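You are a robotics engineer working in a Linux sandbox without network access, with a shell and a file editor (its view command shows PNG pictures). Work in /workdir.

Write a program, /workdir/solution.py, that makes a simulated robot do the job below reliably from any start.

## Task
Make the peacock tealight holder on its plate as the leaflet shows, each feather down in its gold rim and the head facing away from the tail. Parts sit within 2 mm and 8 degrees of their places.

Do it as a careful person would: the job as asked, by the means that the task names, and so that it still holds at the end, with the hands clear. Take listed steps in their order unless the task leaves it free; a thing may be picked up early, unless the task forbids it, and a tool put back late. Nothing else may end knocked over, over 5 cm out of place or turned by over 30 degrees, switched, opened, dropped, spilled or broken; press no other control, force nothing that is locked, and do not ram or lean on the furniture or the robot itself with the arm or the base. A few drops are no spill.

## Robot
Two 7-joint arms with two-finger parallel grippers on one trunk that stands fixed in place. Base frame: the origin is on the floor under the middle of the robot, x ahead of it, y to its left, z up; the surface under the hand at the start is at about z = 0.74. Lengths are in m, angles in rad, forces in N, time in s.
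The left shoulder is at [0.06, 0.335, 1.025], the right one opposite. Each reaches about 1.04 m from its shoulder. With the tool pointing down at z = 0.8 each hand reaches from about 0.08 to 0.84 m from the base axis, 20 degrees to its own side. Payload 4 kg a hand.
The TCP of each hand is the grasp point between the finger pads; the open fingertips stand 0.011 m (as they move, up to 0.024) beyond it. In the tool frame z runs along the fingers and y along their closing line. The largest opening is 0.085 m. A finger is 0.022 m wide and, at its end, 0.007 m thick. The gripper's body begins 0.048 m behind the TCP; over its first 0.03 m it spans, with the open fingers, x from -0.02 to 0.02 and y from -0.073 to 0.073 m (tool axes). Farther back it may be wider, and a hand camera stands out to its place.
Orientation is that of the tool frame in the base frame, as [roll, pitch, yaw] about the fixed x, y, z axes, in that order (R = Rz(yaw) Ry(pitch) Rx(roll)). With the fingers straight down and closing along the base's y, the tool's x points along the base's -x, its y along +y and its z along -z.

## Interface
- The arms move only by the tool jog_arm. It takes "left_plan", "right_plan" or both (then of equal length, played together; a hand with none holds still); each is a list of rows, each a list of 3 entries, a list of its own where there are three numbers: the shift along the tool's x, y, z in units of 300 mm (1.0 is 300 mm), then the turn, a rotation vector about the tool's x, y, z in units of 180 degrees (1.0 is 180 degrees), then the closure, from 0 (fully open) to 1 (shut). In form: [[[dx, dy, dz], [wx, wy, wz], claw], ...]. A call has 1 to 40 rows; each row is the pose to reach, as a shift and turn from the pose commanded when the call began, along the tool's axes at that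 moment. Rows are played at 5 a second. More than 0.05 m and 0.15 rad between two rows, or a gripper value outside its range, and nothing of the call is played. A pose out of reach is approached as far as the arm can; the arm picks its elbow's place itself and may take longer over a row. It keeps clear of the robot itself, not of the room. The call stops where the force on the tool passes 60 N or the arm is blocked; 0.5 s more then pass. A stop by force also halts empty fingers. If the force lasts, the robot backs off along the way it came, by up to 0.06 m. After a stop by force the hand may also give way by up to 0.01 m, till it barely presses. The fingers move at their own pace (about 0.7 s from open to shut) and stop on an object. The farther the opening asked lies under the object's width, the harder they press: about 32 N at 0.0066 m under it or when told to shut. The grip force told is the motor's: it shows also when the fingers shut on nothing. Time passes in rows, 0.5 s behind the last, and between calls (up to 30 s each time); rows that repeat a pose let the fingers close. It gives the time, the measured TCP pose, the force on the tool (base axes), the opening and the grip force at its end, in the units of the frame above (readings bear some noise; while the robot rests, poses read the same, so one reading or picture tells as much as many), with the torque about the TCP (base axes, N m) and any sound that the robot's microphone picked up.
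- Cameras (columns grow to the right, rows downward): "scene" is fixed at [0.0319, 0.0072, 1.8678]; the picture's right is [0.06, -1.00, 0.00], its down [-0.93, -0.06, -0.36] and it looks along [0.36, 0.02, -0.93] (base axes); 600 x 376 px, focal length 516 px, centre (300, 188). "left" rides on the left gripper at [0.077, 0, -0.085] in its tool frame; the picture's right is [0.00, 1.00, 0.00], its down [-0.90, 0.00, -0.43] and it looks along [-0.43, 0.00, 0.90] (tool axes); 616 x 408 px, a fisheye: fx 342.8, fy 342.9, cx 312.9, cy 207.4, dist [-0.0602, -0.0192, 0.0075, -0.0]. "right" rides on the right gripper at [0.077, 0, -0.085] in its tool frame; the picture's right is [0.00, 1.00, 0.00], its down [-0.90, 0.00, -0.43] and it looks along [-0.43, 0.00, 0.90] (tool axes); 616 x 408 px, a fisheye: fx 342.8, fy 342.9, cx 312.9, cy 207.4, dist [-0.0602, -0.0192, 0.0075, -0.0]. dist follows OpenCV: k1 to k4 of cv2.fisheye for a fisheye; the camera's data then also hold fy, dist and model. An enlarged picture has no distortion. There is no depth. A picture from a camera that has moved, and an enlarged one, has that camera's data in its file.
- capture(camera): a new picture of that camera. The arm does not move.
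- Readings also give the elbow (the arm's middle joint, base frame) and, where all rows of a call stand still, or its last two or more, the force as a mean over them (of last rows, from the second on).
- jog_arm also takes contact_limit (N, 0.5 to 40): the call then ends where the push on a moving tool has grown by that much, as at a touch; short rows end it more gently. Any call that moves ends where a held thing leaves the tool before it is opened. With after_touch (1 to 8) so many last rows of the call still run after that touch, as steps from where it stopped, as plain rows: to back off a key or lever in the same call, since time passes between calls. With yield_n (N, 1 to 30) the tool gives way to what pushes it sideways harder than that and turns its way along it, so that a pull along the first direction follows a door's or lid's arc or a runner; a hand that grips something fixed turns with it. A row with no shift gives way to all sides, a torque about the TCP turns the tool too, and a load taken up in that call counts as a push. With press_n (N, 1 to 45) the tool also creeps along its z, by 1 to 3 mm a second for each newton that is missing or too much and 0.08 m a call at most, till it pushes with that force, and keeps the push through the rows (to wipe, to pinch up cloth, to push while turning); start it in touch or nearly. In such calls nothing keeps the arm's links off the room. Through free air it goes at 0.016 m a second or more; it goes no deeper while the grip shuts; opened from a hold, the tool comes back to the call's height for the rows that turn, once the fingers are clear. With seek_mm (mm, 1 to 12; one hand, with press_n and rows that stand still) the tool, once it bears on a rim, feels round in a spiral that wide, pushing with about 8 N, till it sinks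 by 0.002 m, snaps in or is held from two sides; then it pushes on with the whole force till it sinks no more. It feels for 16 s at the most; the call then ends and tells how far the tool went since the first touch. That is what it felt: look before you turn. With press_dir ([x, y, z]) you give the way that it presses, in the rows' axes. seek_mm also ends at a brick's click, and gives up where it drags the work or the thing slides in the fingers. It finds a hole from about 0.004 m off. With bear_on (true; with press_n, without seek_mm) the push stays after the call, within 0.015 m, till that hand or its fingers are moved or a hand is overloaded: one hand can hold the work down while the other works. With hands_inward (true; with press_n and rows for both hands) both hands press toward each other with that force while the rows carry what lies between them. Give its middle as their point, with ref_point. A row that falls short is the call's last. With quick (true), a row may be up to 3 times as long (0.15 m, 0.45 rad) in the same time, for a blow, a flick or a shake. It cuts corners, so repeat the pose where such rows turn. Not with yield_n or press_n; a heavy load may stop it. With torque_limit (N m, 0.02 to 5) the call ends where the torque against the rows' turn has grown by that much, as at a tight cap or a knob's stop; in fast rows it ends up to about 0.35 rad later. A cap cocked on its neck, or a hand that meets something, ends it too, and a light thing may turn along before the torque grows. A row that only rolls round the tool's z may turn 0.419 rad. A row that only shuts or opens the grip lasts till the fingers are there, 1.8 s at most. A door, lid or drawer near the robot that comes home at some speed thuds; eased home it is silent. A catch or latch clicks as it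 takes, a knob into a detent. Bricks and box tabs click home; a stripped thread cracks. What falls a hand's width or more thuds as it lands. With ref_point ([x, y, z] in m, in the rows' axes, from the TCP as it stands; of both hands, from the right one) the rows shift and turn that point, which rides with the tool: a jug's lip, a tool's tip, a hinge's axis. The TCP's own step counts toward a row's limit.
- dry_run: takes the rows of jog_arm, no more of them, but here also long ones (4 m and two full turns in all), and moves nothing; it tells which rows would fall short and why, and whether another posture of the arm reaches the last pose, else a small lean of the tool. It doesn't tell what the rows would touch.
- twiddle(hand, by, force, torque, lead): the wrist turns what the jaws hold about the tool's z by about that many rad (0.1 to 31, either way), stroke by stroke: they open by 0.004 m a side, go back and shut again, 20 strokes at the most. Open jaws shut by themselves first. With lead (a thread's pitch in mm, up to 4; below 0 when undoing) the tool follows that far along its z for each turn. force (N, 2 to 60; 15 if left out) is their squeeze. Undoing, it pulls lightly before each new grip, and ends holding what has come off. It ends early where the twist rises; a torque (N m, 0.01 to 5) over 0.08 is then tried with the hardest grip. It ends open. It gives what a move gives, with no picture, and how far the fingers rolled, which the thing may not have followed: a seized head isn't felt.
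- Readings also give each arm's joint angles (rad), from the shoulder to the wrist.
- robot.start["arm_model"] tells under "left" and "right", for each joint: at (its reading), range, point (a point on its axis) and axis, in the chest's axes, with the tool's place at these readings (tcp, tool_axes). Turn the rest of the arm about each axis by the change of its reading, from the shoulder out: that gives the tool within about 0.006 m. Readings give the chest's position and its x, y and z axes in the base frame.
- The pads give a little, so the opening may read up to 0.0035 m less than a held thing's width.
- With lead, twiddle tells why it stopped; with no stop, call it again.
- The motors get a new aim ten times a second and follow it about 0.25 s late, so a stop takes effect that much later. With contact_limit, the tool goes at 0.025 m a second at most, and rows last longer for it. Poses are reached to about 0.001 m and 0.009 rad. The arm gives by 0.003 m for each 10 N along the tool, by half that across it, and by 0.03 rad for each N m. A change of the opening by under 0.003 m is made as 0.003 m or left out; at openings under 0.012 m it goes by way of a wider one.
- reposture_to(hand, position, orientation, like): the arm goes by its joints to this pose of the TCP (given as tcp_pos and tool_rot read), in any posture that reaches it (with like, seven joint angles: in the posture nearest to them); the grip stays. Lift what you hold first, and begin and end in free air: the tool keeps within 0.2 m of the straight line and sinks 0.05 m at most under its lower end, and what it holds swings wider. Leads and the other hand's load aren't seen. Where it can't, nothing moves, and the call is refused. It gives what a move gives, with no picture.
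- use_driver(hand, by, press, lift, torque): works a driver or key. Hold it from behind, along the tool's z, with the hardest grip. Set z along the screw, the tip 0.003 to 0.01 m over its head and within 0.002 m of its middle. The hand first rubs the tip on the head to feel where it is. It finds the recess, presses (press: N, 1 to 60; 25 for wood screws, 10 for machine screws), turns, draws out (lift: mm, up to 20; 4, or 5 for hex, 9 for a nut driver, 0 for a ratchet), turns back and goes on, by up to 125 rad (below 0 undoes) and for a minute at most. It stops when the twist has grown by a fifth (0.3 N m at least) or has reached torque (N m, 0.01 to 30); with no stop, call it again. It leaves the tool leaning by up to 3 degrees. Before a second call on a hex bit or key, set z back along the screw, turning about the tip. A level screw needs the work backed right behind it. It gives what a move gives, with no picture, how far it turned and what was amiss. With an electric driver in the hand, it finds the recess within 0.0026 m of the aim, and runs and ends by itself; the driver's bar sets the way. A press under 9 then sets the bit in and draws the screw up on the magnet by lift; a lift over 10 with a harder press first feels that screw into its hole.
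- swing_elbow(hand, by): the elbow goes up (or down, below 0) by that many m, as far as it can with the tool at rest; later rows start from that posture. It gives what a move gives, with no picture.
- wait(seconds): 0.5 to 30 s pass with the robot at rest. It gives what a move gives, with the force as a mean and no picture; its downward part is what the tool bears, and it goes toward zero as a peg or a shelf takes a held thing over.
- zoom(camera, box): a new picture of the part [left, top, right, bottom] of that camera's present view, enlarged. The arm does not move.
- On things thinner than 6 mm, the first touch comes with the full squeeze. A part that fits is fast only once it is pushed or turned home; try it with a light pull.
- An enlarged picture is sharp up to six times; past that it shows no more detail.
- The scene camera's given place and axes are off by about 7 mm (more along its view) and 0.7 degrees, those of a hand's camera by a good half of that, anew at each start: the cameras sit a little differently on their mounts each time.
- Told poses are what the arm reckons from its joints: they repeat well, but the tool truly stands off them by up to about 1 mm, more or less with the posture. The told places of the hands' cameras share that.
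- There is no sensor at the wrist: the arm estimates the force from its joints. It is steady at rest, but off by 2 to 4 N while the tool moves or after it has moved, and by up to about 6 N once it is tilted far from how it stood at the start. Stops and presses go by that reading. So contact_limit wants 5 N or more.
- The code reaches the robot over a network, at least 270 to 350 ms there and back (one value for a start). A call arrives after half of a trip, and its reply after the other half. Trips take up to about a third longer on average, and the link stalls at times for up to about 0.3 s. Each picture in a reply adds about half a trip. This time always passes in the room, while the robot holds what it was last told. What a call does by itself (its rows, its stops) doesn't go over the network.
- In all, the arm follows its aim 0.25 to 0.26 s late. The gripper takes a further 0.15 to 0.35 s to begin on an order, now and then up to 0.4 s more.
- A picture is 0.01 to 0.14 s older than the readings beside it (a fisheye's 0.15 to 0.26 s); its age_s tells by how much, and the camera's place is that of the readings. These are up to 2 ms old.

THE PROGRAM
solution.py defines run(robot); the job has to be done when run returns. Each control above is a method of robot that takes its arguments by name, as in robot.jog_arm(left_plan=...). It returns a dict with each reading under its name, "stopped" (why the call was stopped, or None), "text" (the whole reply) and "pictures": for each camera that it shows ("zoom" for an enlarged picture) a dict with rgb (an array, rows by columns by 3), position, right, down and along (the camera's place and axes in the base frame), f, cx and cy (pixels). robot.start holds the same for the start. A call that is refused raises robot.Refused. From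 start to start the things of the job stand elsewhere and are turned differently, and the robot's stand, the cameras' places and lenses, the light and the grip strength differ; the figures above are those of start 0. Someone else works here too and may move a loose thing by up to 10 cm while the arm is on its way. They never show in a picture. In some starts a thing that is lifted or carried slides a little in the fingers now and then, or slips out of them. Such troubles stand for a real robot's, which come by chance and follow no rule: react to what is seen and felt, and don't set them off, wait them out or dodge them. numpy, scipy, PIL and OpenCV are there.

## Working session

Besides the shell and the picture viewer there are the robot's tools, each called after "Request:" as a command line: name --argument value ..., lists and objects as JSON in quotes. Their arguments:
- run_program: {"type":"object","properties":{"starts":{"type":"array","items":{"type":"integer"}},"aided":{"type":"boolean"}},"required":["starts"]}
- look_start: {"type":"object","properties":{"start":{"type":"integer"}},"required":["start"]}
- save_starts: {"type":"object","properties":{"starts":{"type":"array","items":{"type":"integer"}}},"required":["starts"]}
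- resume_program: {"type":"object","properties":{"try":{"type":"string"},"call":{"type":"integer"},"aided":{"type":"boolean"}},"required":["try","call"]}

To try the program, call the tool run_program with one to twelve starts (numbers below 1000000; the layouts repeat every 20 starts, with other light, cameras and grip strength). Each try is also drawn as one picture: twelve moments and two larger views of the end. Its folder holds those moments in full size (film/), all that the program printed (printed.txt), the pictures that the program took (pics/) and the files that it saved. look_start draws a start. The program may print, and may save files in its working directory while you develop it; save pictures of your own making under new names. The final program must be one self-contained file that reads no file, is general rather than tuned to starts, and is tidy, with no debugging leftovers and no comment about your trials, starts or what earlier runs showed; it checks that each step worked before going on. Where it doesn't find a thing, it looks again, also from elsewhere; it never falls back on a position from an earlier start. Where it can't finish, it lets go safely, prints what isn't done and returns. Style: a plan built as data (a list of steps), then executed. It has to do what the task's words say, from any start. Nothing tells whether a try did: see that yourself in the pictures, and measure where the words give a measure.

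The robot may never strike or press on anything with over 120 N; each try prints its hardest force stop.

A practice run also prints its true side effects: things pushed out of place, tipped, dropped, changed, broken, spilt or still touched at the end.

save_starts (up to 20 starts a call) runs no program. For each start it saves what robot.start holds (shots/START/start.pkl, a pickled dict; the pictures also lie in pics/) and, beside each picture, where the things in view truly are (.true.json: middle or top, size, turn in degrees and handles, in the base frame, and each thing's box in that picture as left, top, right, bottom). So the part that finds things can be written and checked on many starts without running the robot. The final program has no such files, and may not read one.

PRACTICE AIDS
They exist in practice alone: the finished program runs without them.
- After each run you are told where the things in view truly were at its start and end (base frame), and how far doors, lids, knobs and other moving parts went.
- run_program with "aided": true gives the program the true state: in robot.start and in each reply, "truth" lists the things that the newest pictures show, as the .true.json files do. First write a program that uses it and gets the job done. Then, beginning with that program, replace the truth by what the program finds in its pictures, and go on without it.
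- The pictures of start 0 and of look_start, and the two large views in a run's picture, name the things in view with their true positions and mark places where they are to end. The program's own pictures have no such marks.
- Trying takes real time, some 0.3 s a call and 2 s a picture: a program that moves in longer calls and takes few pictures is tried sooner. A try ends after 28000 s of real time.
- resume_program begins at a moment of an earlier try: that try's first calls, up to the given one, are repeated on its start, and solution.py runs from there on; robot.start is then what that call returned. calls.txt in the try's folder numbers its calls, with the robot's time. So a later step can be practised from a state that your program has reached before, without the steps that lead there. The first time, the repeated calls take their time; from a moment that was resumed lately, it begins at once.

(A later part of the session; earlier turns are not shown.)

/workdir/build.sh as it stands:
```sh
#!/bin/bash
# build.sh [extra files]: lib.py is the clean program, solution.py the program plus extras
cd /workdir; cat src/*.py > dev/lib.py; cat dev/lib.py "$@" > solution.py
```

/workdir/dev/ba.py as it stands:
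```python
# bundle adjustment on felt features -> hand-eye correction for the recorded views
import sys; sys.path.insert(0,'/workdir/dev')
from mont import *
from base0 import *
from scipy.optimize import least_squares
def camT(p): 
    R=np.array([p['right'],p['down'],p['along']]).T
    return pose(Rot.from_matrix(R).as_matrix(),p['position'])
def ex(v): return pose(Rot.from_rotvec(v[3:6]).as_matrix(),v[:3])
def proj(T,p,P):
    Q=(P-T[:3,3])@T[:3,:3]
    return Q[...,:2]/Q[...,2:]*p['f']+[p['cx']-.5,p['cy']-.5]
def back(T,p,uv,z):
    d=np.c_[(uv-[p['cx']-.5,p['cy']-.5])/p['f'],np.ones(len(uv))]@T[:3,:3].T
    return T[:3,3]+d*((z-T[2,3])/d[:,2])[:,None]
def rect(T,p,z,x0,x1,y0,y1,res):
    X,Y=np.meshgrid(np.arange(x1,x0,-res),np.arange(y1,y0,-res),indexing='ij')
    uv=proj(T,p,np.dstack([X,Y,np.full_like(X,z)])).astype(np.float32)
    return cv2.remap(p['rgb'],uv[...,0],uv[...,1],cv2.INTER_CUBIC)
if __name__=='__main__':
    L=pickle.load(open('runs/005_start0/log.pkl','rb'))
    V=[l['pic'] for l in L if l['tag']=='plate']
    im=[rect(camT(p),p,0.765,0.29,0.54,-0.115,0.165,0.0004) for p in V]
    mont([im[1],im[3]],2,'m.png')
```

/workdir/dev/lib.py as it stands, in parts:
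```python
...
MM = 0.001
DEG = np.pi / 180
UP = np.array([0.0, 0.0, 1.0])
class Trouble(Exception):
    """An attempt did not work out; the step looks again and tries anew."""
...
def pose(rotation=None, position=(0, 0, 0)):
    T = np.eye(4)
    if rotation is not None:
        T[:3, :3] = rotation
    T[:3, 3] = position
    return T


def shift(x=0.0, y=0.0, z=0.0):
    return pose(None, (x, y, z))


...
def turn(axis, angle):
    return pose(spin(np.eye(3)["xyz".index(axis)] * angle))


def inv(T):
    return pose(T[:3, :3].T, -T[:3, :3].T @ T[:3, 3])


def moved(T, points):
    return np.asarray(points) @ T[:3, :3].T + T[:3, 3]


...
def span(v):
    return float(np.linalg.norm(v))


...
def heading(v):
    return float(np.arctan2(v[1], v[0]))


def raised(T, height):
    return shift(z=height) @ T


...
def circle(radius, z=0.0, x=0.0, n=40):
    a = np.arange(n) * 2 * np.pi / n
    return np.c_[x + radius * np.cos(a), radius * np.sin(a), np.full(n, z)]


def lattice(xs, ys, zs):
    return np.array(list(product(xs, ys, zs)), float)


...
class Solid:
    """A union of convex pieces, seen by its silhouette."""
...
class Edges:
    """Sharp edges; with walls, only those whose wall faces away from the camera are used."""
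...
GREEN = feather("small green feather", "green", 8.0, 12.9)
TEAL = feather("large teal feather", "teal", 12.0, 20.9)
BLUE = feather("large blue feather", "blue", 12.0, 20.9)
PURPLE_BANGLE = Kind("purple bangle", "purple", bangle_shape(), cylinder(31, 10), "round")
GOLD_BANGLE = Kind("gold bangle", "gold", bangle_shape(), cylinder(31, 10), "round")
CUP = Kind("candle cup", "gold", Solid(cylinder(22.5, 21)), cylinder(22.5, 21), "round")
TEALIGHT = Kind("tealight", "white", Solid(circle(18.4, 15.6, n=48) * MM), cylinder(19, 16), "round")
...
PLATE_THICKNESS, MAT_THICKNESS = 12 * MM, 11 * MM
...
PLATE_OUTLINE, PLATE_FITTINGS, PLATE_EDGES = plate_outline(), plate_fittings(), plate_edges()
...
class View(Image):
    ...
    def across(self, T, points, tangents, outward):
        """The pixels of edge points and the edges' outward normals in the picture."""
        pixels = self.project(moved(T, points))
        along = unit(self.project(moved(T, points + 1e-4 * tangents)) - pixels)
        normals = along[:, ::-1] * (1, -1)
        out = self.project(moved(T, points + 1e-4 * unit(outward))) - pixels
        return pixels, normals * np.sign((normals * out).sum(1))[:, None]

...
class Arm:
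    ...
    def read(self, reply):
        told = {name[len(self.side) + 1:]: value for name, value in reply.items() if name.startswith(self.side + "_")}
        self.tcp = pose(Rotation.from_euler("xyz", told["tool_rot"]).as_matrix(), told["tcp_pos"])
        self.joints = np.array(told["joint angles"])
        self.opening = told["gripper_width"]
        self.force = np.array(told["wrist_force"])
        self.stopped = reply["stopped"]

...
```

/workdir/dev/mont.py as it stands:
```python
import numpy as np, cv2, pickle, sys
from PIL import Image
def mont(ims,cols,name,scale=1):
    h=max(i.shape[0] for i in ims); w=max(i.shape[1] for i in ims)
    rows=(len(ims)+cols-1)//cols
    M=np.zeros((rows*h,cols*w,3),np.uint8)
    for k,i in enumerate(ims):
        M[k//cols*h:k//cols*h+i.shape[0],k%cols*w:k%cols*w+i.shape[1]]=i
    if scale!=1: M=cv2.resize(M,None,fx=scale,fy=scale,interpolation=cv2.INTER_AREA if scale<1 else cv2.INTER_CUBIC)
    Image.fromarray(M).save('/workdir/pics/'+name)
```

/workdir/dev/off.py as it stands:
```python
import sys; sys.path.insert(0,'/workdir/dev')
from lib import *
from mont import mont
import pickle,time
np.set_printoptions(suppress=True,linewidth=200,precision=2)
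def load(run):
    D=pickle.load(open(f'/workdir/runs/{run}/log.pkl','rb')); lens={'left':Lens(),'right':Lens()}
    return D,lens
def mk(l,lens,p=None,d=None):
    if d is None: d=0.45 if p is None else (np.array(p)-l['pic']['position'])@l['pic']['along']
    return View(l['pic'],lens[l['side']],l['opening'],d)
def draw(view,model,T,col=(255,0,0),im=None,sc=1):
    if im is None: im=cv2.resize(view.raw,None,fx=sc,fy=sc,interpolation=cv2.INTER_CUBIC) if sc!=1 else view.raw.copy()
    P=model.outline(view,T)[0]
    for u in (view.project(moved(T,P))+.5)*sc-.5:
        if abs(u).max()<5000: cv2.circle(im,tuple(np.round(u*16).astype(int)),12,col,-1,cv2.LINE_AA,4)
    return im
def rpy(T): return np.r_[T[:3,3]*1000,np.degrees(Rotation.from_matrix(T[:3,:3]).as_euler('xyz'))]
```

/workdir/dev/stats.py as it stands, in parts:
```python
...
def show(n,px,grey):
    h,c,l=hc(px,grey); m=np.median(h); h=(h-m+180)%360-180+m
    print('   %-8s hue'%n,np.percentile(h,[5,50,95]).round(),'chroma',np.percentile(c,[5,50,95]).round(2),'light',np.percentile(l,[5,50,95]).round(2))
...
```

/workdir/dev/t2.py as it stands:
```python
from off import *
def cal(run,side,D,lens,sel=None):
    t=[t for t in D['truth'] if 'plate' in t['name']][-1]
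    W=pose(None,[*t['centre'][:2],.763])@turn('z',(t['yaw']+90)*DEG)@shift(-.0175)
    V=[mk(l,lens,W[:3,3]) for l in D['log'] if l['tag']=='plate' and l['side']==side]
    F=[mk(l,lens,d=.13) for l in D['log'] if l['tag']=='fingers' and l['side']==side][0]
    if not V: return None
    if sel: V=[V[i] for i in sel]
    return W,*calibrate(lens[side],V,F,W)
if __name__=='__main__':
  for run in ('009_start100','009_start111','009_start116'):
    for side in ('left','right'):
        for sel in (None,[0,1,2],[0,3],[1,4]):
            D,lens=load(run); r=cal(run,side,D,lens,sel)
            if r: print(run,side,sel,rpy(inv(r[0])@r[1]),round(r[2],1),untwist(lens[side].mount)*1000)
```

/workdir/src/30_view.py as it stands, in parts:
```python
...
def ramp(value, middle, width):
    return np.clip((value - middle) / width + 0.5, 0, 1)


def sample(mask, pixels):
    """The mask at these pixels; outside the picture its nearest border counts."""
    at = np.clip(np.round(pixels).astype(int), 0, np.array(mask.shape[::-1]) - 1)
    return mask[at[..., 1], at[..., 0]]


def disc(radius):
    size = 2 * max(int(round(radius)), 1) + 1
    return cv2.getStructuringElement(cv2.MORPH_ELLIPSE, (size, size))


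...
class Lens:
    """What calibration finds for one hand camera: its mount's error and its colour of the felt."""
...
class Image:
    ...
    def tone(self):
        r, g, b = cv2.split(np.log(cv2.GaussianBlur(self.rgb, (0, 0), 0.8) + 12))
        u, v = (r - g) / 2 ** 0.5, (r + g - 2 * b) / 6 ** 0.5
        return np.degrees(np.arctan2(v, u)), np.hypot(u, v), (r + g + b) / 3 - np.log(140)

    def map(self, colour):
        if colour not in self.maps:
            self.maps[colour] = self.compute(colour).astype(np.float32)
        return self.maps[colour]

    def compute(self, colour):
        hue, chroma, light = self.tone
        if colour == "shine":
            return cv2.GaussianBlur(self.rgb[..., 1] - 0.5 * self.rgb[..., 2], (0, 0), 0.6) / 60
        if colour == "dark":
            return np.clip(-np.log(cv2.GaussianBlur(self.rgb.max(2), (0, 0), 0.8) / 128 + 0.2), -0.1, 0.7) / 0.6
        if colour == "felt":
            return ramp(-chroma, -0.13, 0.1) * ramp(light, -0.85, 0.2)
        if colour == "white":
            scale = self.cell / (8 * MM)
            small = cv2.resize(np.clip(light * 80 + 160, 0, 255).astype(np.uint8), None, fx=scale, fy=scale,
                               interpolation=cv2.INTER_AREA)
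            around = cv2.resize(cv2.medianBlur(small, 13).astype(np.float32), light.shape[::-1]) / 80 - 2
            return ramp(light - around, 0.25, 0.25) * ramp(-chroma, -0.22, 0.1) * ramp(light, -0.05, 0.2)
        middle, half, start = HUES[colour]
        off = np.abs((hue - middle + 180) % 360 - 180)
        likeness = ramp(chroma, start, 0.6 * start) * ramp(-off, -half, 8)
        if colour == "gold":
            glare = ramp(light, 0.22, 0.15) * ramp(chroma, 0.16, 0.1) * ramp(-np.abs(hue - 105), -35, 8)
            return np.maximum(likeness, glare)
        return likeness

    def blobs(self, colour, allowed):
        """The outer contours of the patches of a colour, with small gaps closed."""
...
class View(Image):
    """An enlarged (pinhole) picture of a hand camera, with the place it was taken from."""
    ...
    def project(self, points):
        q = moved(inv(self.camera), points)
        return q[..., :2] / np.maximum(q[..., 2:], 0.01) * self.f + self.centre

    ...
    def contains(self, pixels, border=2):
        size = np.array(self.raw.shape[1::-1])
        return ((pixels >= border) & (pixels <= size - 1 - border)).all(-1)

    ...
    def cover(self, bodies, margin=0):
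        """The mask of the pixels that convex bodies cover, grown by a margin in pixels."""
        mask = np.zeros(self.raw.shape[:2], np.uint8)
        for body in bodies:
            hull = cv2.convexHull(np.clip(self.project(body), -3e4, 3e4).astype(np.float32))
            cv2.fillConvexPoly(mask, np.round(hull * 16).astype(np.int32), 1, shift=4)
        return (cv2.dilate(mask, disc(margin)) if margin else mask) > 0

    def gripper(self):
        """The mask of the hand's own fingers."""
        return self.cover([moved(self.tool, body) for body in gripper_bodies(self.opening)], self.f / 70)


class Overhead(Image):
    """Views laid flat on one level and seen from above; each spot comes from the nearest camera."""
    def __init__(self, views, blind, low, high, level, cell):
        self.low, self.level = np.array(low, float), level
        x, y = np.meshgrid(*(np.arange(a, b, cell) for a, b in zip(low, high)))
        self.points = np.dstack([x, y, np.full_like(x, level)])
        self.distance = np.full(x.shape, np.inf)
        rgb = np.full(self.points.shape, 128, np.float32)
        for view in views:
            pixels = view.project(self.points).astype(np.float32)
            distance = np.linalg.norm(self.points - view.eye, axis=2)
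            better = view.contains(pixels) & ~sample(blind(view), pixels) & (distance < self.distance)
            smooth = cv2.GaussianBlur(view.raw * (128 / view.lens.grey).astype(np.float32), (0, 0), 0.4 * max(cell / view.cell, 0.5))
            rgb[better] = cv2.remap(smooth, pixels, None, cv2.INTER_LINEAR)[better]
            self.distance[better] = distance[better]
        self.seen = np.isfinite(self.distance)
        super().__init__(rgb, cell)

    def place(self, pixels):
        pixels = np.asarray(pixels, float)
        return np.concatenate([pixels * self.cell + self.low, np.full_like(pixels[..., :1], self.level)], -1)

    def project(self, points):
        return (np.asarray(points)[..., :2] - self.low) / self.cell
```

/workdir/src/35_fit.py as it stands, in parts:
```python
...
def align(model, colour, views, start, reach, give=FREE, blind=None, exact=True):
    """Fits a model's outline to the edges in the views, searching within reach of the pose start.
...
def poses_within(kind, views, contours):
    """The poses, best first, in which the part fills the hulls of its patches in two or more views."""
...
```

View /workdir/pics/m.png

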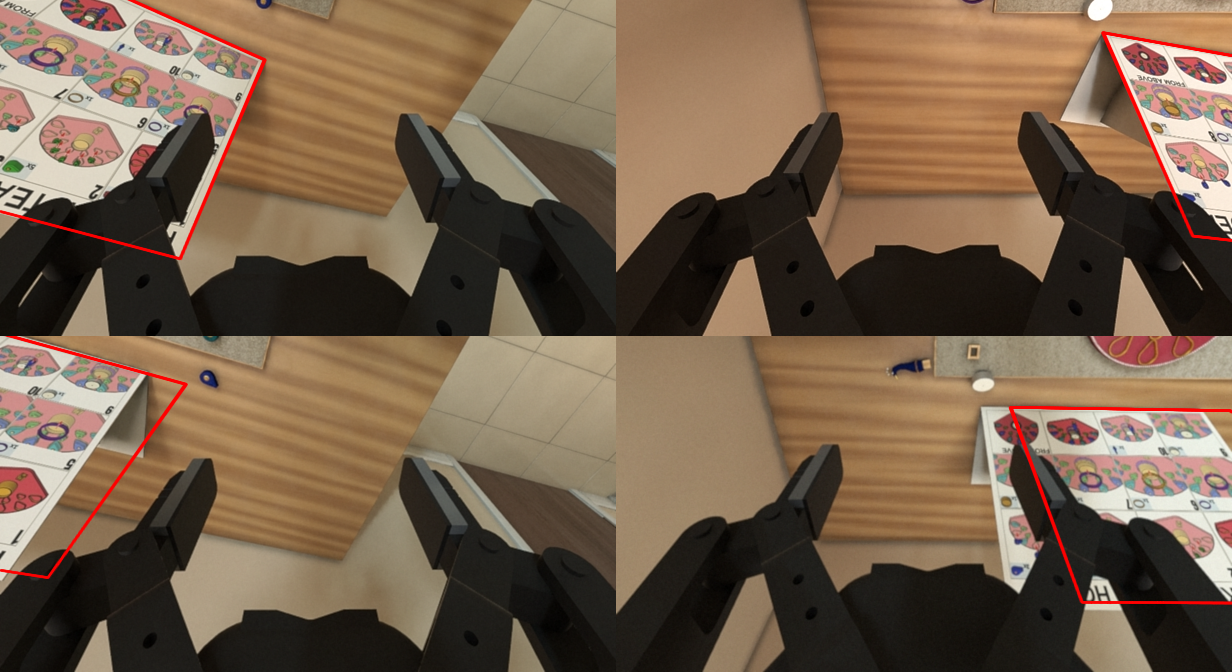

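```bash
cd /workdir; python - <<'E'
import sys; sys.path.insert(0,'dev')
from off import *
s=pickle.load(open('shots/0/start.pkl','rb')); p=s['pictures']['scene']
v=View(p,Lens(),0.08,1.)
T=pose(None,[.6134,.0823,.7434])@turn('z',-9.52*DEG)@turn('y',30*DEG)
for h in (0,.28,.3,.32,.34): print(h,v.project(moved(T,[[0,.21,h],[0,-.21,h]])).ravel())
E
cat > src/50_world.py <<'E'
# ---------------------------------------------------------------- what is on the table

MAT_HALF = np.array([0.150, 0.350])
LEAFLET_HALF, LEAFLET_LENGTH, LEAFLET_LEAN = 0.21, 0.33, 30 * DEG
LEAFLET = Solid(moved(turn("y", LEAFLET_LEAN), lattice((0,), (-LEAFLET_HALF, LEAFLET_HALF), (0.004, LEAFLET_LENGTH))))
FELT = Solid(lattice(*[(3 * MM - half, half - 3 * MM) for half in MAT_HALF], (0,)))
AREA = (np.array([0.0, -1.0]), np.array([1.15, 0.9]))
WALL_BEYOND_MAT = 0.28


@dataclass(eq=False)
class Thing:
    """A loose part; its pose is known once it has been looked at closely."""
    kind: Kind
    place: np.ndarray
    pose: np.ndarray = None
    darkness: float = 0.0


def rectangle(x0, x1, y0, y1):
    return lattice((x0, x1), (y0, y1), (0,))


def match(overhead, evidence, patches, yaws):
    """The level pose at which weighted patches best match the evidence, and the score out of 1."""
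    half = int(max(np.linalg.norm(points[:, :2], axis=1).max() for points, _ in patches) / overhead.cell) + 1
    padded = np.pad(evidence * overhead.seen, half).astype(np.float32)
    best = (-1.0, None)
    for yaw in yaws:
        template = np.zeros((2 * half + 1,) * 2, np.float32)
        for points, weight in patches:
            corners = moved(turn("z", yaw), points)[:, :2] / overhead.cell + half
            cv2.fillConvexPoly(template, cv2.convexHull(np.round(corners * 16).astype(np.int32)), weight, shift=4)
        _, score, _, at = cv2.minMaxLoc(cv2.matchTemplate(padded, template / np.abs(template).sum(), cv2.TM_CCORR))
        if score > best[0]:
            best = (score, pose(None, overhead.place(at)) @ turn("z", yaw))
    return best[1], best[0]


class Relief:
    """The height of whatever stands on each spot of the table."""
    CELL = 1 * MM

    def __init__(self, table, bodies):
        heights = np.full(np.round((AREA[1] - AREA[0]) / self.CELL).astype(int)[::-1], table, np.float32)
        for body in sorted(bodies, key=lambda body: body[:, 2].max()):
            corners = np.round((body[:, :2] - AREA[0]) / self.CELL * 16).astype(np.int32)
            cv2.fillConvexPoly(heights, cv2.convexHull(corners), float(body[:, 2].max()), shift=4)
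        self.near = cv2.dilate(heights, np.ones((3, 3)))
        self.wide = cv2.dilate(heights, np.ones((15, 15)))

    def gap(self, points, wide=False):
        """How far the lowest of the points (last but one axis) stays above things."""
        heights = sample(self.wide if wide else self.near, (points[..., :2] - AREA[0]) / self.CELL)
        return (points[..., 2] - heights).min(-1)


class World:
    """What the cameras have found so far."""

    def __init__(self):
        self.table = 0.74
        self.plate = self.mat = self.leaflet = None
        self.clutter = []       # convex bodies of things that are no part of the job
        self.things = []
        self.seated = {}        # slot -> pose in the plate's frame

    @property
    def felt(self):
        return self.table + MAT_THICKNESS

    def ground(self, point):
        """The height of the table, mat or plate under a point."""
        on_plate = moved(inv(self.plate), point)[:2].astype(np.float32)
        if cv2.pointPolygonTest(cv2.convexHull(PLATE_OUTLINE[:, :2].astype(np.float32)), on_plate.tolist(), False) > 0:
            return self.plate[2, 3]
        return self.felt if (np.abs(moved(inv(self.mat), point)[:2]) < MAT_HALF + 5 * MM).all() else self.table

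    def body_of(self, thing):
        if thing.pose is not None:
            return moved(thing.pose, thing.kind.body)
        return thing.place * (1, 1, 0) + circle(thing.kind.radius, self.ground(thing.place) + np.ptp(thing.kind.body[:, 2]) + 2 * MM)

    def seated_bodies(self, but=None):
        return [moved(self.plate @ T, slot.kind.body) for slot, T in self.seated.items() if slot is not but]

    def leaflet_body(self):
        foot = rectangle(-0.004, 0.19, -LEAFLET_HALF - 0.004, LEAFLET_HALF + 0.004)
        top = LEAFLET.points[LEAFLET.points[:, 2] > 0.1] * (1, 1.03, 1.03)
        return moved(self.leaflet, np.vstack([foot, top]))

    def relief(self, without=None):
        """The obstacles, leaving out one loose thing."""
        bodies = [moved(self.mat, rectangle(*(np.outer(MAT_HALF + 1 * MM, (-1, 1)).ravel()))), moved(self.plate, PLATE_OUTLINE)]
        bodies += [moved(self.plate, body) for body in PLATE_FITTINGS] + self.seated_bodies() + self.clutter
        bodies += [self.body_of(thing) for thing in self.things if thing is not without]
        bodies += [moved(self.mat, rectangle(-1, 1, -1.5, -MAT_HALF[1] - WALL_BEYOND_MAT) + UP)]
        if self.leaflet is not None:
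            side = LEAFLET_HALF + 3 * MM
            for rise in np.arange(0.01, LEAFLET_LENGTH * np.cos(LEAFLET_LEAN) + 0.02, 0.01):
                strip = rectangle((rise - 0.01) * np.tan(LEAFLET_LEAN) - 6 * MM, 0.2, -side, side)
                bodies.append(moved(self.leaflet, strip + UP * rise))
        return Relief(self.table, bodies)

    def blind(self, view):
        """The pixels in which the table cannot be seen."""
        if self.leaflet is None:
            return view.gripper()
        return view.gripper() | view.cover([self.leaflet_body()], 2)

    def fixtures(self, view, colour, but=None):
        """The pixels where that colour belongs to the plate or to what is already seated on it."""
        bodies = [moved(self.plate @ T, slot.kind.body) for slot, T in self.seated.items()
                  if slot is not but and (slot.kind.colour == colour or colour in ("gold", "white"))]
        if colour in ("gold", "white"):
            bodies += [moved(self.plate, body) for body in PLATE_FITTINGS]
        return view.cover(bodies, 2.0 * MM / view.cell + 1)

    def find_plate(self, views):
        """Finds the plate roughly, by its red outline; says whether it did."""
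        overhead = Overhead(views, self.blind, *AREA, self.felt + PLATE_THICKNESS, 4 * MM)
        evidence = overhead.map("red") - np.maximum(overhead.map("felt"), overhead.map("wood"))
        plate, score = match(overhead, evidence, [(PLATE_OUTLINE * 1.2, -1.0), (PLATE_OUTLINE, 1.0)], np.arange(0, 360, 4) * DEG)
        if score > 0.35:
            self.plate = plate
        return score > 0.35

    def find_furniture(self, views):
        """Finds the mat and the leaflet, and whatever else stands on the felt."""
        overhead = Overhead(views, View.gripper, *AREA, self.felt, 3 * MM)
        wood, (x, y) = overhead.map("wood"), MAT_HALF
        patches = [(rectangle(-x - 0.03, x + 0.03, -y - 0.03, y + 0.03), -1.0), (rectangle(-x, x, -y, y), 1.0),
                   (rectangle(0.03 - x, x - 0.03, 0.03 - y, y - 0.03), 0.1)]
        mat, score = match(overhead, 1 - 2 * wood, patches, np.arange(-45, 46, 1.5) * DEG)
        if score < 0.4:
            raise Trouble("the mat was not found")
        level = (0.02, 0.02, 1e-5, 1e-4, 1e-4, 0.1)
        self.mat = align(FELT, "felt", views, mat, 8 * MM, level, View.gripper).pose

        on_mat = (np.abs(moved(inv(self.mat), overhead.points)[..., :2]) < MAT_HALF + 3 * MM).all(-1)
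        near = np.linalg.norm(overhead.points - self.mat[:3, 3], axis=2) < 0.5
        evidence = ((1 - wood) * ramp(overhead.tone[2], -0.3, 0.4) - wood) * (near & ~on_mat)
        y = LEAFLET_HALF
        patches = [(rectangle(-0.025, 0.05, -y - 0.06, y + 0.06), -1.0), (rectangle(0, 0.05, -y, y), 1.0)]
        leaflet, score = match(overhead, evidence, patches, heading(self.mat[:3, 0]) + np.arange(-45, 46, 1.5) * DEG)
        if score < 0.45:
            raise Trouble("the leaflet was not found")
        self.leaflet = align(LEAFLET, "paper", views, raised(leaflet, -MAT_THICKNESS), 20 * MM, level, View.gripper).pose

    def notice(self, views, low, high):
        """Brings the list of loose things up to date for the part of that area which the views show."""
        overhead = Overhead(views, self.blind, low, high, self.felt + 7 * MM, 1.25 * MM)
        near = (np.abs(moved(inv(self.mat), overhead.points)[..., :2]) < MAT_HALF + 0.22).all(-1)
        clear = cv2.erode(overhead.seen.astype(np.uint8), disc(8), borderValue=0) > 0
        found = []
        for colour in ("green", "teal", "blue", "purple", "gold", "white"):
            known = Overhead.mask(overhead, views, lambda view: self.fixtures(view, colour))
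            for contour in overhead.blobs(colour, overhead.seen & near & ~known):
                thing = recognise(overhead, colour, contour)
                if thing and sample(clear, overhead.project(thing.place)):
                    found.append(thing)
        kept = []
        for old in self.things:
            twins = [new for new in found if new.kind.colour == old.kind.colour
                     and span((new.place - old.place)[:2]) < 0.6 * old.kind.radius + 4 * MM]
            pixel = overhead.project(old.place)
            shown = (pixel >= 0).all() and (pixel < clear.shape[::-1]).all() and sample(clear, pixel)
            if twins and (old.pose is not None or old.kind is not twins[0].kind):
                found = [new for new in found if new not in twins]
                kept.append(old)
            elif not twins and not shown:
                kept.append(old)
        self.things = kept + found


E
python - <<'E'
s=open('/workdir/src/30_view.py').read()
s=s.replace('''        if colour == "white":
            scale''','''        if colour == "paper":
            return ramp(-chroma, -0.14, 0.12) * ramp(light, 0.0, 0.3)
        if colour == "white":
            scale''')
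s=s.replace('''        self.distance = np.full(x.shape, np.inf)
        rgb = np.full(self.points.shape, 128, np.float32)
        for view in views:
            pixels = view.project(self.points).astype(np.float32)
            distance = np.linalg.norm(self.points - view.eye, axis=2)
            better = view.contains(pixels) & ~sample(blind(view), pixels) & (distance < self.distance)
''','''        self.distance = np.full(x.shape, np.inf)
        self.sources = []
        rgb = np.full(self.points.shape, 128, np.float32)
        for view in views:
            pixels = view.project(self.points).astype(np.float32)
            distance = np.linalg.norm(self.points - view.eye, axis=2)
            better = view.contains(pixels) & ~sample(blind(view), pixels) & (distance < self.distance)
            self.sources.append((view, better, pixels[better]))
''')
s=s.replace('''    def place(self, pixels):
        pixels = np.asarray(pixels, float)''','''    def gather(self, mask_of):
        """Lays flat a mask that is given for each view."""
        mask = np.zeros_like(self.seen)
        for view, used, pixels in self.sources:
            mask[used] = sample(mask_of(view), pixels)
        return mask

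    def place(self, pixels):
        pixels = np.asarray(pixels, float)''')
open('/workdir/src/30_view.py','w').write(s)
s=open('/workdir/src/50_world.py').read()
s=s.replace("Overhead.mask(overhead, views, lambda view","overhead.gather(lambda view")
s=s.replace('''class Relief:''','''def recognise(overhead, colour, contour):
    """The loose thing that a patch of colour may be, or None."""
    hull = cv2.convexHull(contour)
    middle, sides, _ = cv2.minAreaRect(hull)
    short, long = np.sort(sides) * overhead.cell / MM + 1
    inside = cv2.fillConvexPoly(np.zeros(overhead.seen.shape, np.uint8), hull, 1) > 0
    own = inside & (overhead.map(colour) > 0.5)
    filled, darkness = own.sum() / inside.sum(), -np.percentile(overhead.tone[2][own], 30)
    if colour == "gold":
        kind = None if long < 36 or long > 90 or short < 18 else CUP if filled > 0.6 else GOLD_BANGLE
    elif colour == "white":
        kind = TEALIGHT if 28 < long < 50 and short > 20 and filled > 0.7 else None
    elif colour == "purple":
        kind = PURPLE_BANGLE if long > 35 else None
    else:
        kind = {"green": GREEN, "teal": TEAL, "blue": BLUE}[colour] if 12 < long < 110 else None
    return kind and Thing(kind, overhead.place(middle), darkness=float(darkness))


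class Relief:''')
open('/workdir/src/50_world.py','w').write(s)
E
./build.sh; cat > dev/t5.py <<'E'
from t2 import *
ims=[]
for run in ('009_start100','009_start111','009_start116'):
    D,lens=load(run)
    w=World(); V=[mk(l,lens) for l in D['log'] if l['tag']=='survey']; t0=time.time()
    w.find_furniture(V); t1=time.time(); ok=w.find_plate(V); t2=time.time()
    print(run,'plate',rpy(w.plate),'mat',rpy(w.mat),'leaf',rpy(w.leaflet),round(t1-t0,1),round(t2-t1,1))
    for side in lens:
        try: r=cal(run,side,D,lens)
        except Trouble: r=None
        if r: w.plate=r[1]; w.table=w.plate[2,3]-.023
    w.find_furniture(V); t0=time.time()
    print('   mat',rpy(w.mat),'leaf',rpy(w.leaflet))
    w.notice(V,w.mat[:2,3]-(.3,.6),w.mat[:2,3]+(.37,.6)); print(time.time()-t0)
    for t in w.things:
        d=[(span(t.place[:2]-u['centre'][:2]),u['name']) for u in D['truth']]
        print('  ',t.kind.name[-14:],(t.place[:2]*1000).round(),round(t.darkness,2),round(min(d)[0]*1000),min(d)[1][-14:] if min(d)[0]<.03 else '--',end=';')
    print()
    t0=time.time(); R=w.relief(); print(time.time()-t0)
    ims.append(np.dstack([(np.clip((R.near-.73)/.1,0,1)**.6*255).astype(np.uint8).T[::-1,::-1]]*3))
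mont(ims,3,'m.png',0.25)
E
cd dev; python t5.py
```

```text
0 [200.35 115.07 367.71 149.39]
0.28 [199.16   2.45 394.12  38.84]
0.3 [199.06  -6.99 396.34  29.53]
0.32 [198.95 -16.65 398.62  19.99]
0.34 [198.85 -26.54 400.95  10.22]
009_start100 plate [392.  24. 763.   0.   0.   0.] mat [395.26  26.13 751.     0.    -0.     0.19] leaf [614.34  82.26 740.    -0.    -0.    -9.97] 1.3 0.3
   mat [394.12  25.94 751.59  -0.01  -0.    -0.12] leaf [612.95  82.39 740.6    0.    -0.    -9.63]
0.6272311210632324
    green feather [429. 360.] 1.03 105 --;    green feather [223. 343.] 1.07 1  green feather;    green feather [357. 267.] 1.02 44 --;    green feather [433. 235.] 1.06 55 --;    green feather [256. 125.] 1.1 1  green feather;   e teal feather [338. 409.] 0.91 2 e teal feather;   e teal feather [278. 410.] 0.94 4 e teal feather;   e teal feather [347. 226.] 1.01 2 e teal feather;   e teal feather [459. 185.] 1.01 2 e teal feather;   e blue feather [303. 331.] 0.78 2 e blue feather;   e blue feather [538. 265.] 1.08 1 e blue feather;   e blue feather [232.  17.] 1.1 3 e blue feather;   e blue feather [ 403. -361.] 1.77 4 peacock head;   purple bangle [ 253. -163.] 0.72 1 le silk bangle;   purple bangle [ 494. -362.] 0.87 3 le silk bangle;   gold bangle [ 356. -188.] 0.94 17 ld silk bangle;   tealight [232. -47.] -0.46 3 candle cup;   tealight [ 534. -159.] -0.45 1 tealight;   tealight [ 107. -477.] -0.09 319 --;
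0.009129762649536133
009_start111 plate [448. -72. 763.   0.   0.   0.] mat [446.68 -75.15 751.    -0.01  -0.    -0.01] leaf [ 655.62 -124.87  740.     -0.     -0.     -0.79] 1.3 0.3
   mat [445.34 -75.27 751.38   0.    -0.     0.09] leaf [ 655.63 -125.86  740.39    0.     -0.     -0.16]
0.6076409816741943
    green feather [270. 224.] 1.11 3  green feather;    green feather [514. 188.] 0.96 43 --;    green feather [453. 175.] 1.01 1  green feather;    green feather [332. 112.] 0.9 66 --;    green feather [389. 104.] 0.96 63 --;   e teal feather [491. 250.] 0.86 3 e teal feather;   e teal feather [367. 197.] 1.03 3 e teal feather;   e teal feather [557. 179.] 0.94 2 e teal feather;   e teal feather [284.  62.] 0.83 3 e teal feather;   e blue feather [439. 315.] 1.02 3 e blue feather;   e blue feather [632. 187.] 1.01 10 e blue feather;   e blue feather [453. 105.] 0.9 1 e blue feather;   e blue feather [ 573. -449.] 1.34 21 peacock head;   e blue feather [ 576. -476.] 1.4 8 peacock head;   purple bangle [295. -68.] 0.69 1 le silk bangle;   purple bangle [ 460. -346.] 0.77 2 le silk bangle;   candle cup [ 343. -344.] 0.04 14 candle cup;   gold bangle [ 362. -431.] 0.9 4 ld silk bangle;   tealight [189. -57.] -0.0 108 --;   tealight [ 607. -337.] -0.43 8 tealight;
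0.008497953414916992
009_start116 plate [ 604. -164.  763.    0.    0. -176.] mat [ 547.79 -166.38  751.      0.     -0.     -0.16] leaf [ 748.09 -193.24  740.      0.     -0.      2.54] 1.2 0.3
   mat [ 547.79 -166.38  751.      0.     -0.     -0.16] leaf [ 748.09 -193.24  740.      0.     -0.      2.54]
0.6031670570373535
    green feather [499. 215.] 0.85 94 --;    green feather [395. 112.] 1.13 85 --;    green feather [422. -42.] 0.93 9  green feather;    green feather [ 425. -160.] 1.16 12  green feather;    green feather [ 375. -227.] 1.46 72 --;   e teal feather [591. 239.] 0.99 12 e teal feather;   e teal feather [632. 214.] 1.06 16 e teal feather;   e teal feather [470.  62.] 0.93 8 e teal feather;   e teal feather [647.   9.] 0.96 5 e teal feather;   e blue feather [540. 128.] 0.85 4 e blue feather;   e blue feather [778.  64.] 1.12 11 e blue feather;   e blue feather [422. -78.] 1.11 12 e blue feather;   e blue feather [ 612. -465.] 1.58 20 peacock head;   purple bangle [ 402. -366.] 1.14 11 le silk bangle;   purple bangle [ 578. -556.] 1.18 11 le silk bangle;   gold bangle [ 554. -362.] -0.29 12 candle cup;   gold bangle [ 463. -489.] 0.99 9 ld silk bangle;   tealight [355. -40.] -0.15 60 --;   tealight [ 552. -361.] -0.36 11 candle cup;   tealight [ 667. -398.] -0.45 15 tealight;
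0.0076465606689453125
```

```bash
cd /workdir; cat > dev/t6.py <<'E'
from t2 import *
import ba
cal0=pickle.load(open('/workdir/dev/cal.pkl','rb'))['runs/005_start0','right']
W,X=cal0[0]@shift(z=-.003),cal0[1]
lens={'right':Lens(X)}
L=[dict(l,side='right',opening=l['width']) for l in pickle.load(open('/workdir/runs/005_start0/log.pkl','rb')) if l['tag']=='post']
def rings(v,T,rs):
    im=v.raw.copy()
    for r,z,c in rs:
        for u in v.project(moved(T,circle(r*MM,z*MM,n=36))): cv2.circle(im,tuple(np.round(u*16).astype(int)),20,c,-1,cv2.LINE_AA,4)
    return im
ims=[rings(mk(l,lens,W[:3,3]),W,[(25,30,(255,0,0)),(23.75,30,(0,0,255)),(23.75,18,(0,255,0)),(23.75,14,(255,255,255))]) for l in L[:2]]
L=[dict(l,side='right',opening=l['width']) for l in pickle.load(open('/workdir/runs/006_start0/log.pkl','rb')) if l['tag']=='cup']
V=[mk(l,lens,(.235,-.047,.757)) for l in L]
B=[max(v.blobs('gold',~v.gripper()),key=len) for v in V]
t0=time.time(); r=poses_within(CUP,V,B); print(time.time()-t0,[(round(a*1000,2),rpy(T)) for a,T in r[:3]])
f=align(CUP.shape,'gold',V,r[0][1],3*MM); print(rpy(f.pose),f.support)
ims+=[rings(v,f.pose,[(22.5,21,(255,0,0)),(22.5,0,(255,0,255)),(20.5,21,(0,0,255)),(20.5,13,(0,255,0)),(20.5,10,(255,255,255))]) for v in V[:2]]
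mont([i[60:-60,60:-60] for i in ims],2,'m.png',1)
E
cd dev; python t6.py
```

```text
0.025344371795654297 [(0.59, array([239.63, -47.61, 747.47,  -3.82, -22.26,  11.09])), (1.19, array([234.61, -54.59, 750.02, -43.24,  12.77,   6.52])), (1.29, array([229.77, -48.16, 746.38,  -5.4 ,  34.77,  -6.43]))]
[239.98 -47.53 747.64  -6.26 -22.56  17.75] 0.5698689956331878
```

View /workdir/pics/m.png

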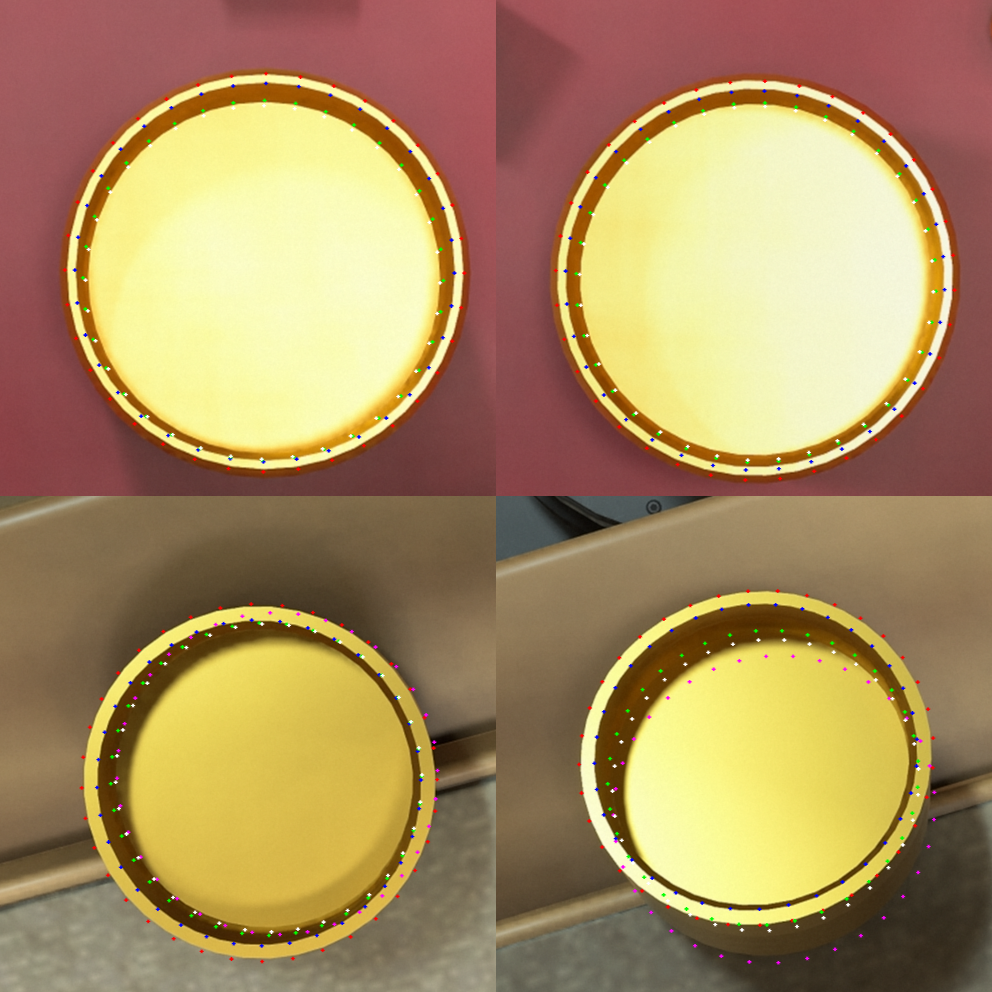

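```bash
cd /workdir; cat > dev/t7.py <<'E'
from t2 import *
from scipy.ndimage import map_coordinates
def ring(r,z,sign,n=120):
    N=circle(1.,n=n); return (circle(r,z,n=n),np.cross(UP,N),N*sign)
def score(V,T,r,z,part):
    tot=[]
    for v in V:
        P,Tn,N=ring(r,z,1); px,nn=v.across(T,P,Tn,N); e=moved(inv(T),v.eye); away=((P-e)*N).sum(1)>0
        m=away if part=='far' else ~away if part=='near' else np.ones(len(P),bool)
        if m.sum()<5: continue
        g=cv2.GaussianBlur(v.rgb,(0,0),.8)
        d=[map_coordinates(g[...,c],(px-nn)[m][:,::-1].T,order=1)-map_coordinates(g[...,c],(px+nn)[m][:,::-1].T,order=1) for c in range(3)]
        tot+=list(np.minimum(np.linalg.norm(d,axis=0),25))
    return np.mean(tot)
def scan(V,T,rs,zs,part):
    S=np.array([[score(V,T,r*MM,z*MM,part) for r in rs] for z in zs]); i,j=np.unravel_index(S.argmax(),S.shape); return round(rs[j],2),round(zs[i],2),round(S.max(),1)
def top(V,T,R):
    E=Edges(*ring(R*MM,.021,1),walls=False); return align(E,'shine',V,T,1.5*MM)
cal0=pickle.load(open('/workdir/dev/cal.pkl','rb'))['runs/005_start0','right']
W,X=cal0[0]@shift(z=-.003),cal0[1]; lens={'right':Lens(X)}
L5=[dict(l,side='right',opening=l['width']) for l in pickle.load(open('/workdir/runs/005_start0/log.pkl','rb'))]
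V=[mk(l,lens,W[:3,3]) for l in L5 if l['tag'] in('post','plate')]
print('post floor',scan(V,W,np.arange(22,24.5,.25),np.arange(8,26,.5),'far'),'inner',scan(V,W,np.arange(23,24.5,.1),np.arange(28,32,.5),'all'),'foot',scan(V,W,np.arange(24.5,26.5,.1),[0],'near'))
sets=[([mk(dict(l,side='right',opening=l['width']),lens,(.235,-.047,.757)) for l in pickle.load(open('/workdir/runs/006_start0/log.pkl','rb')) if l['tag']=='cup'])]
for run in ('009_start100','009_start111'):
    D,ln=load(run); cal(run,'right',D,ln)
    sets.append([mk(l,ln,l['thing']['centre']) for l in D['log'] if l['tag']=='part' and 'cup' in l['thing']['name']])
for V in sets:
    B=[max(v.blobs('gold',~v.gripper()),key=len) for v in V]
    T=poses_within(CUP,V,B)[0][1]
    fs=[(R,top(V,T,R)) for R in (22,22.2,22.4,22.6)]; print([(R,round(f.support,2)) for R,f in fs]); R,f=max(fs,key=lambda a:a[1].support); T=f.pose
    print(rpy(T),'outer',scan(V,T,np.arange(21.5,23,.1),[21],'all'),'inner',scan(V,T,np.arange(19.5,21.2,.1),[21],'all'),'floor',scan(V,T,np.arange(17,21,.25),np.arange(0,19,.5),'far'),'bottom',scan(V,T,np.arange(20,23,.2),np.arange(-2,6,.5),'near'))
E
cd dev; python t7.py
```

```text
post floor (np.float64(22.5), np.float64(22.0), np.float32(23.0)) inner (np.float64(23.8), np.float64(28.5), np.float32(22.9)) foot (np.float64(25.9), 0, np.float32(20.0))
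[(22, 0.0), (22.2, 0.91), (22.4, 0.91), (22.6, 0.9)]
[239.68 -47.76 747.09  -3.46 -21.69   9.29] outer (np.float64(22.2), 21, np.float32(23.9)) inner (np.float64(20.4), 21, np.float32(21.2)) floor (np.float64(17.5), np.float64(14.0), np.float32(14.4)) bottom (np.float64(22.2), np.float64(2.0), np.float32(18.0))
[(22, 0.73), (22.2, 0.72), (22.4, 0.9), (22.6, 0.9)]
[238.76 -46.79 747.2    4.21 -21.83 -11.46] outer (np.float64(22.3), 21, np.float32(24.7)) inner (np.float64(20.4), 21, np.float32(25.0)) floor (np.float64(19.75), np.float64(13.5), np.float32(17.4)) bottom (np.float64(22.4), np.float64(2.5), np.float32(17.9))
[(22, 0.15), (22.2, 0.15), (22.4, 0.11), (22.6, 0.01)]
[ 323.4  -375.49  811.77  -37.38    0.91   -2.29] outer (np.float64(21.8), 21, np.float32(7.5)) inner (np.float64(20.3), 21, np.float32(6.6)) floor (np.float64(20.75), np.float64(17.0), np.float32(8.2)) bottom (np.float64(20.0), np.float64(5.5), np.float32(7.6))
```

```bash
cd /workdir; cat > dev/t8.py <<'E'
from t2 import *
ims=[]
for run in ('009_start100','009_start111','009_start116'):
    D,ln=load(run)
    for l in D['log']:
        if l['tag']=='part' and ('cup' in l['thing']['name'] or 'tealight' in l['thing']['name']):
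            v=mk(l,ln,l['thing']['centre']); m=v.map('gold' if 'cup' in l['thing']['name'] else 'white')
            ims.append(np.vstack([v.raw[150:-150,150:-150],np.dstack([(m*255).astype(np.uint8)]*3)[150:-150,150:-150]]))
mont(ims,8,'m.png',0.55)
E
cd dev; python t8.py
```

```text
(no output)
```

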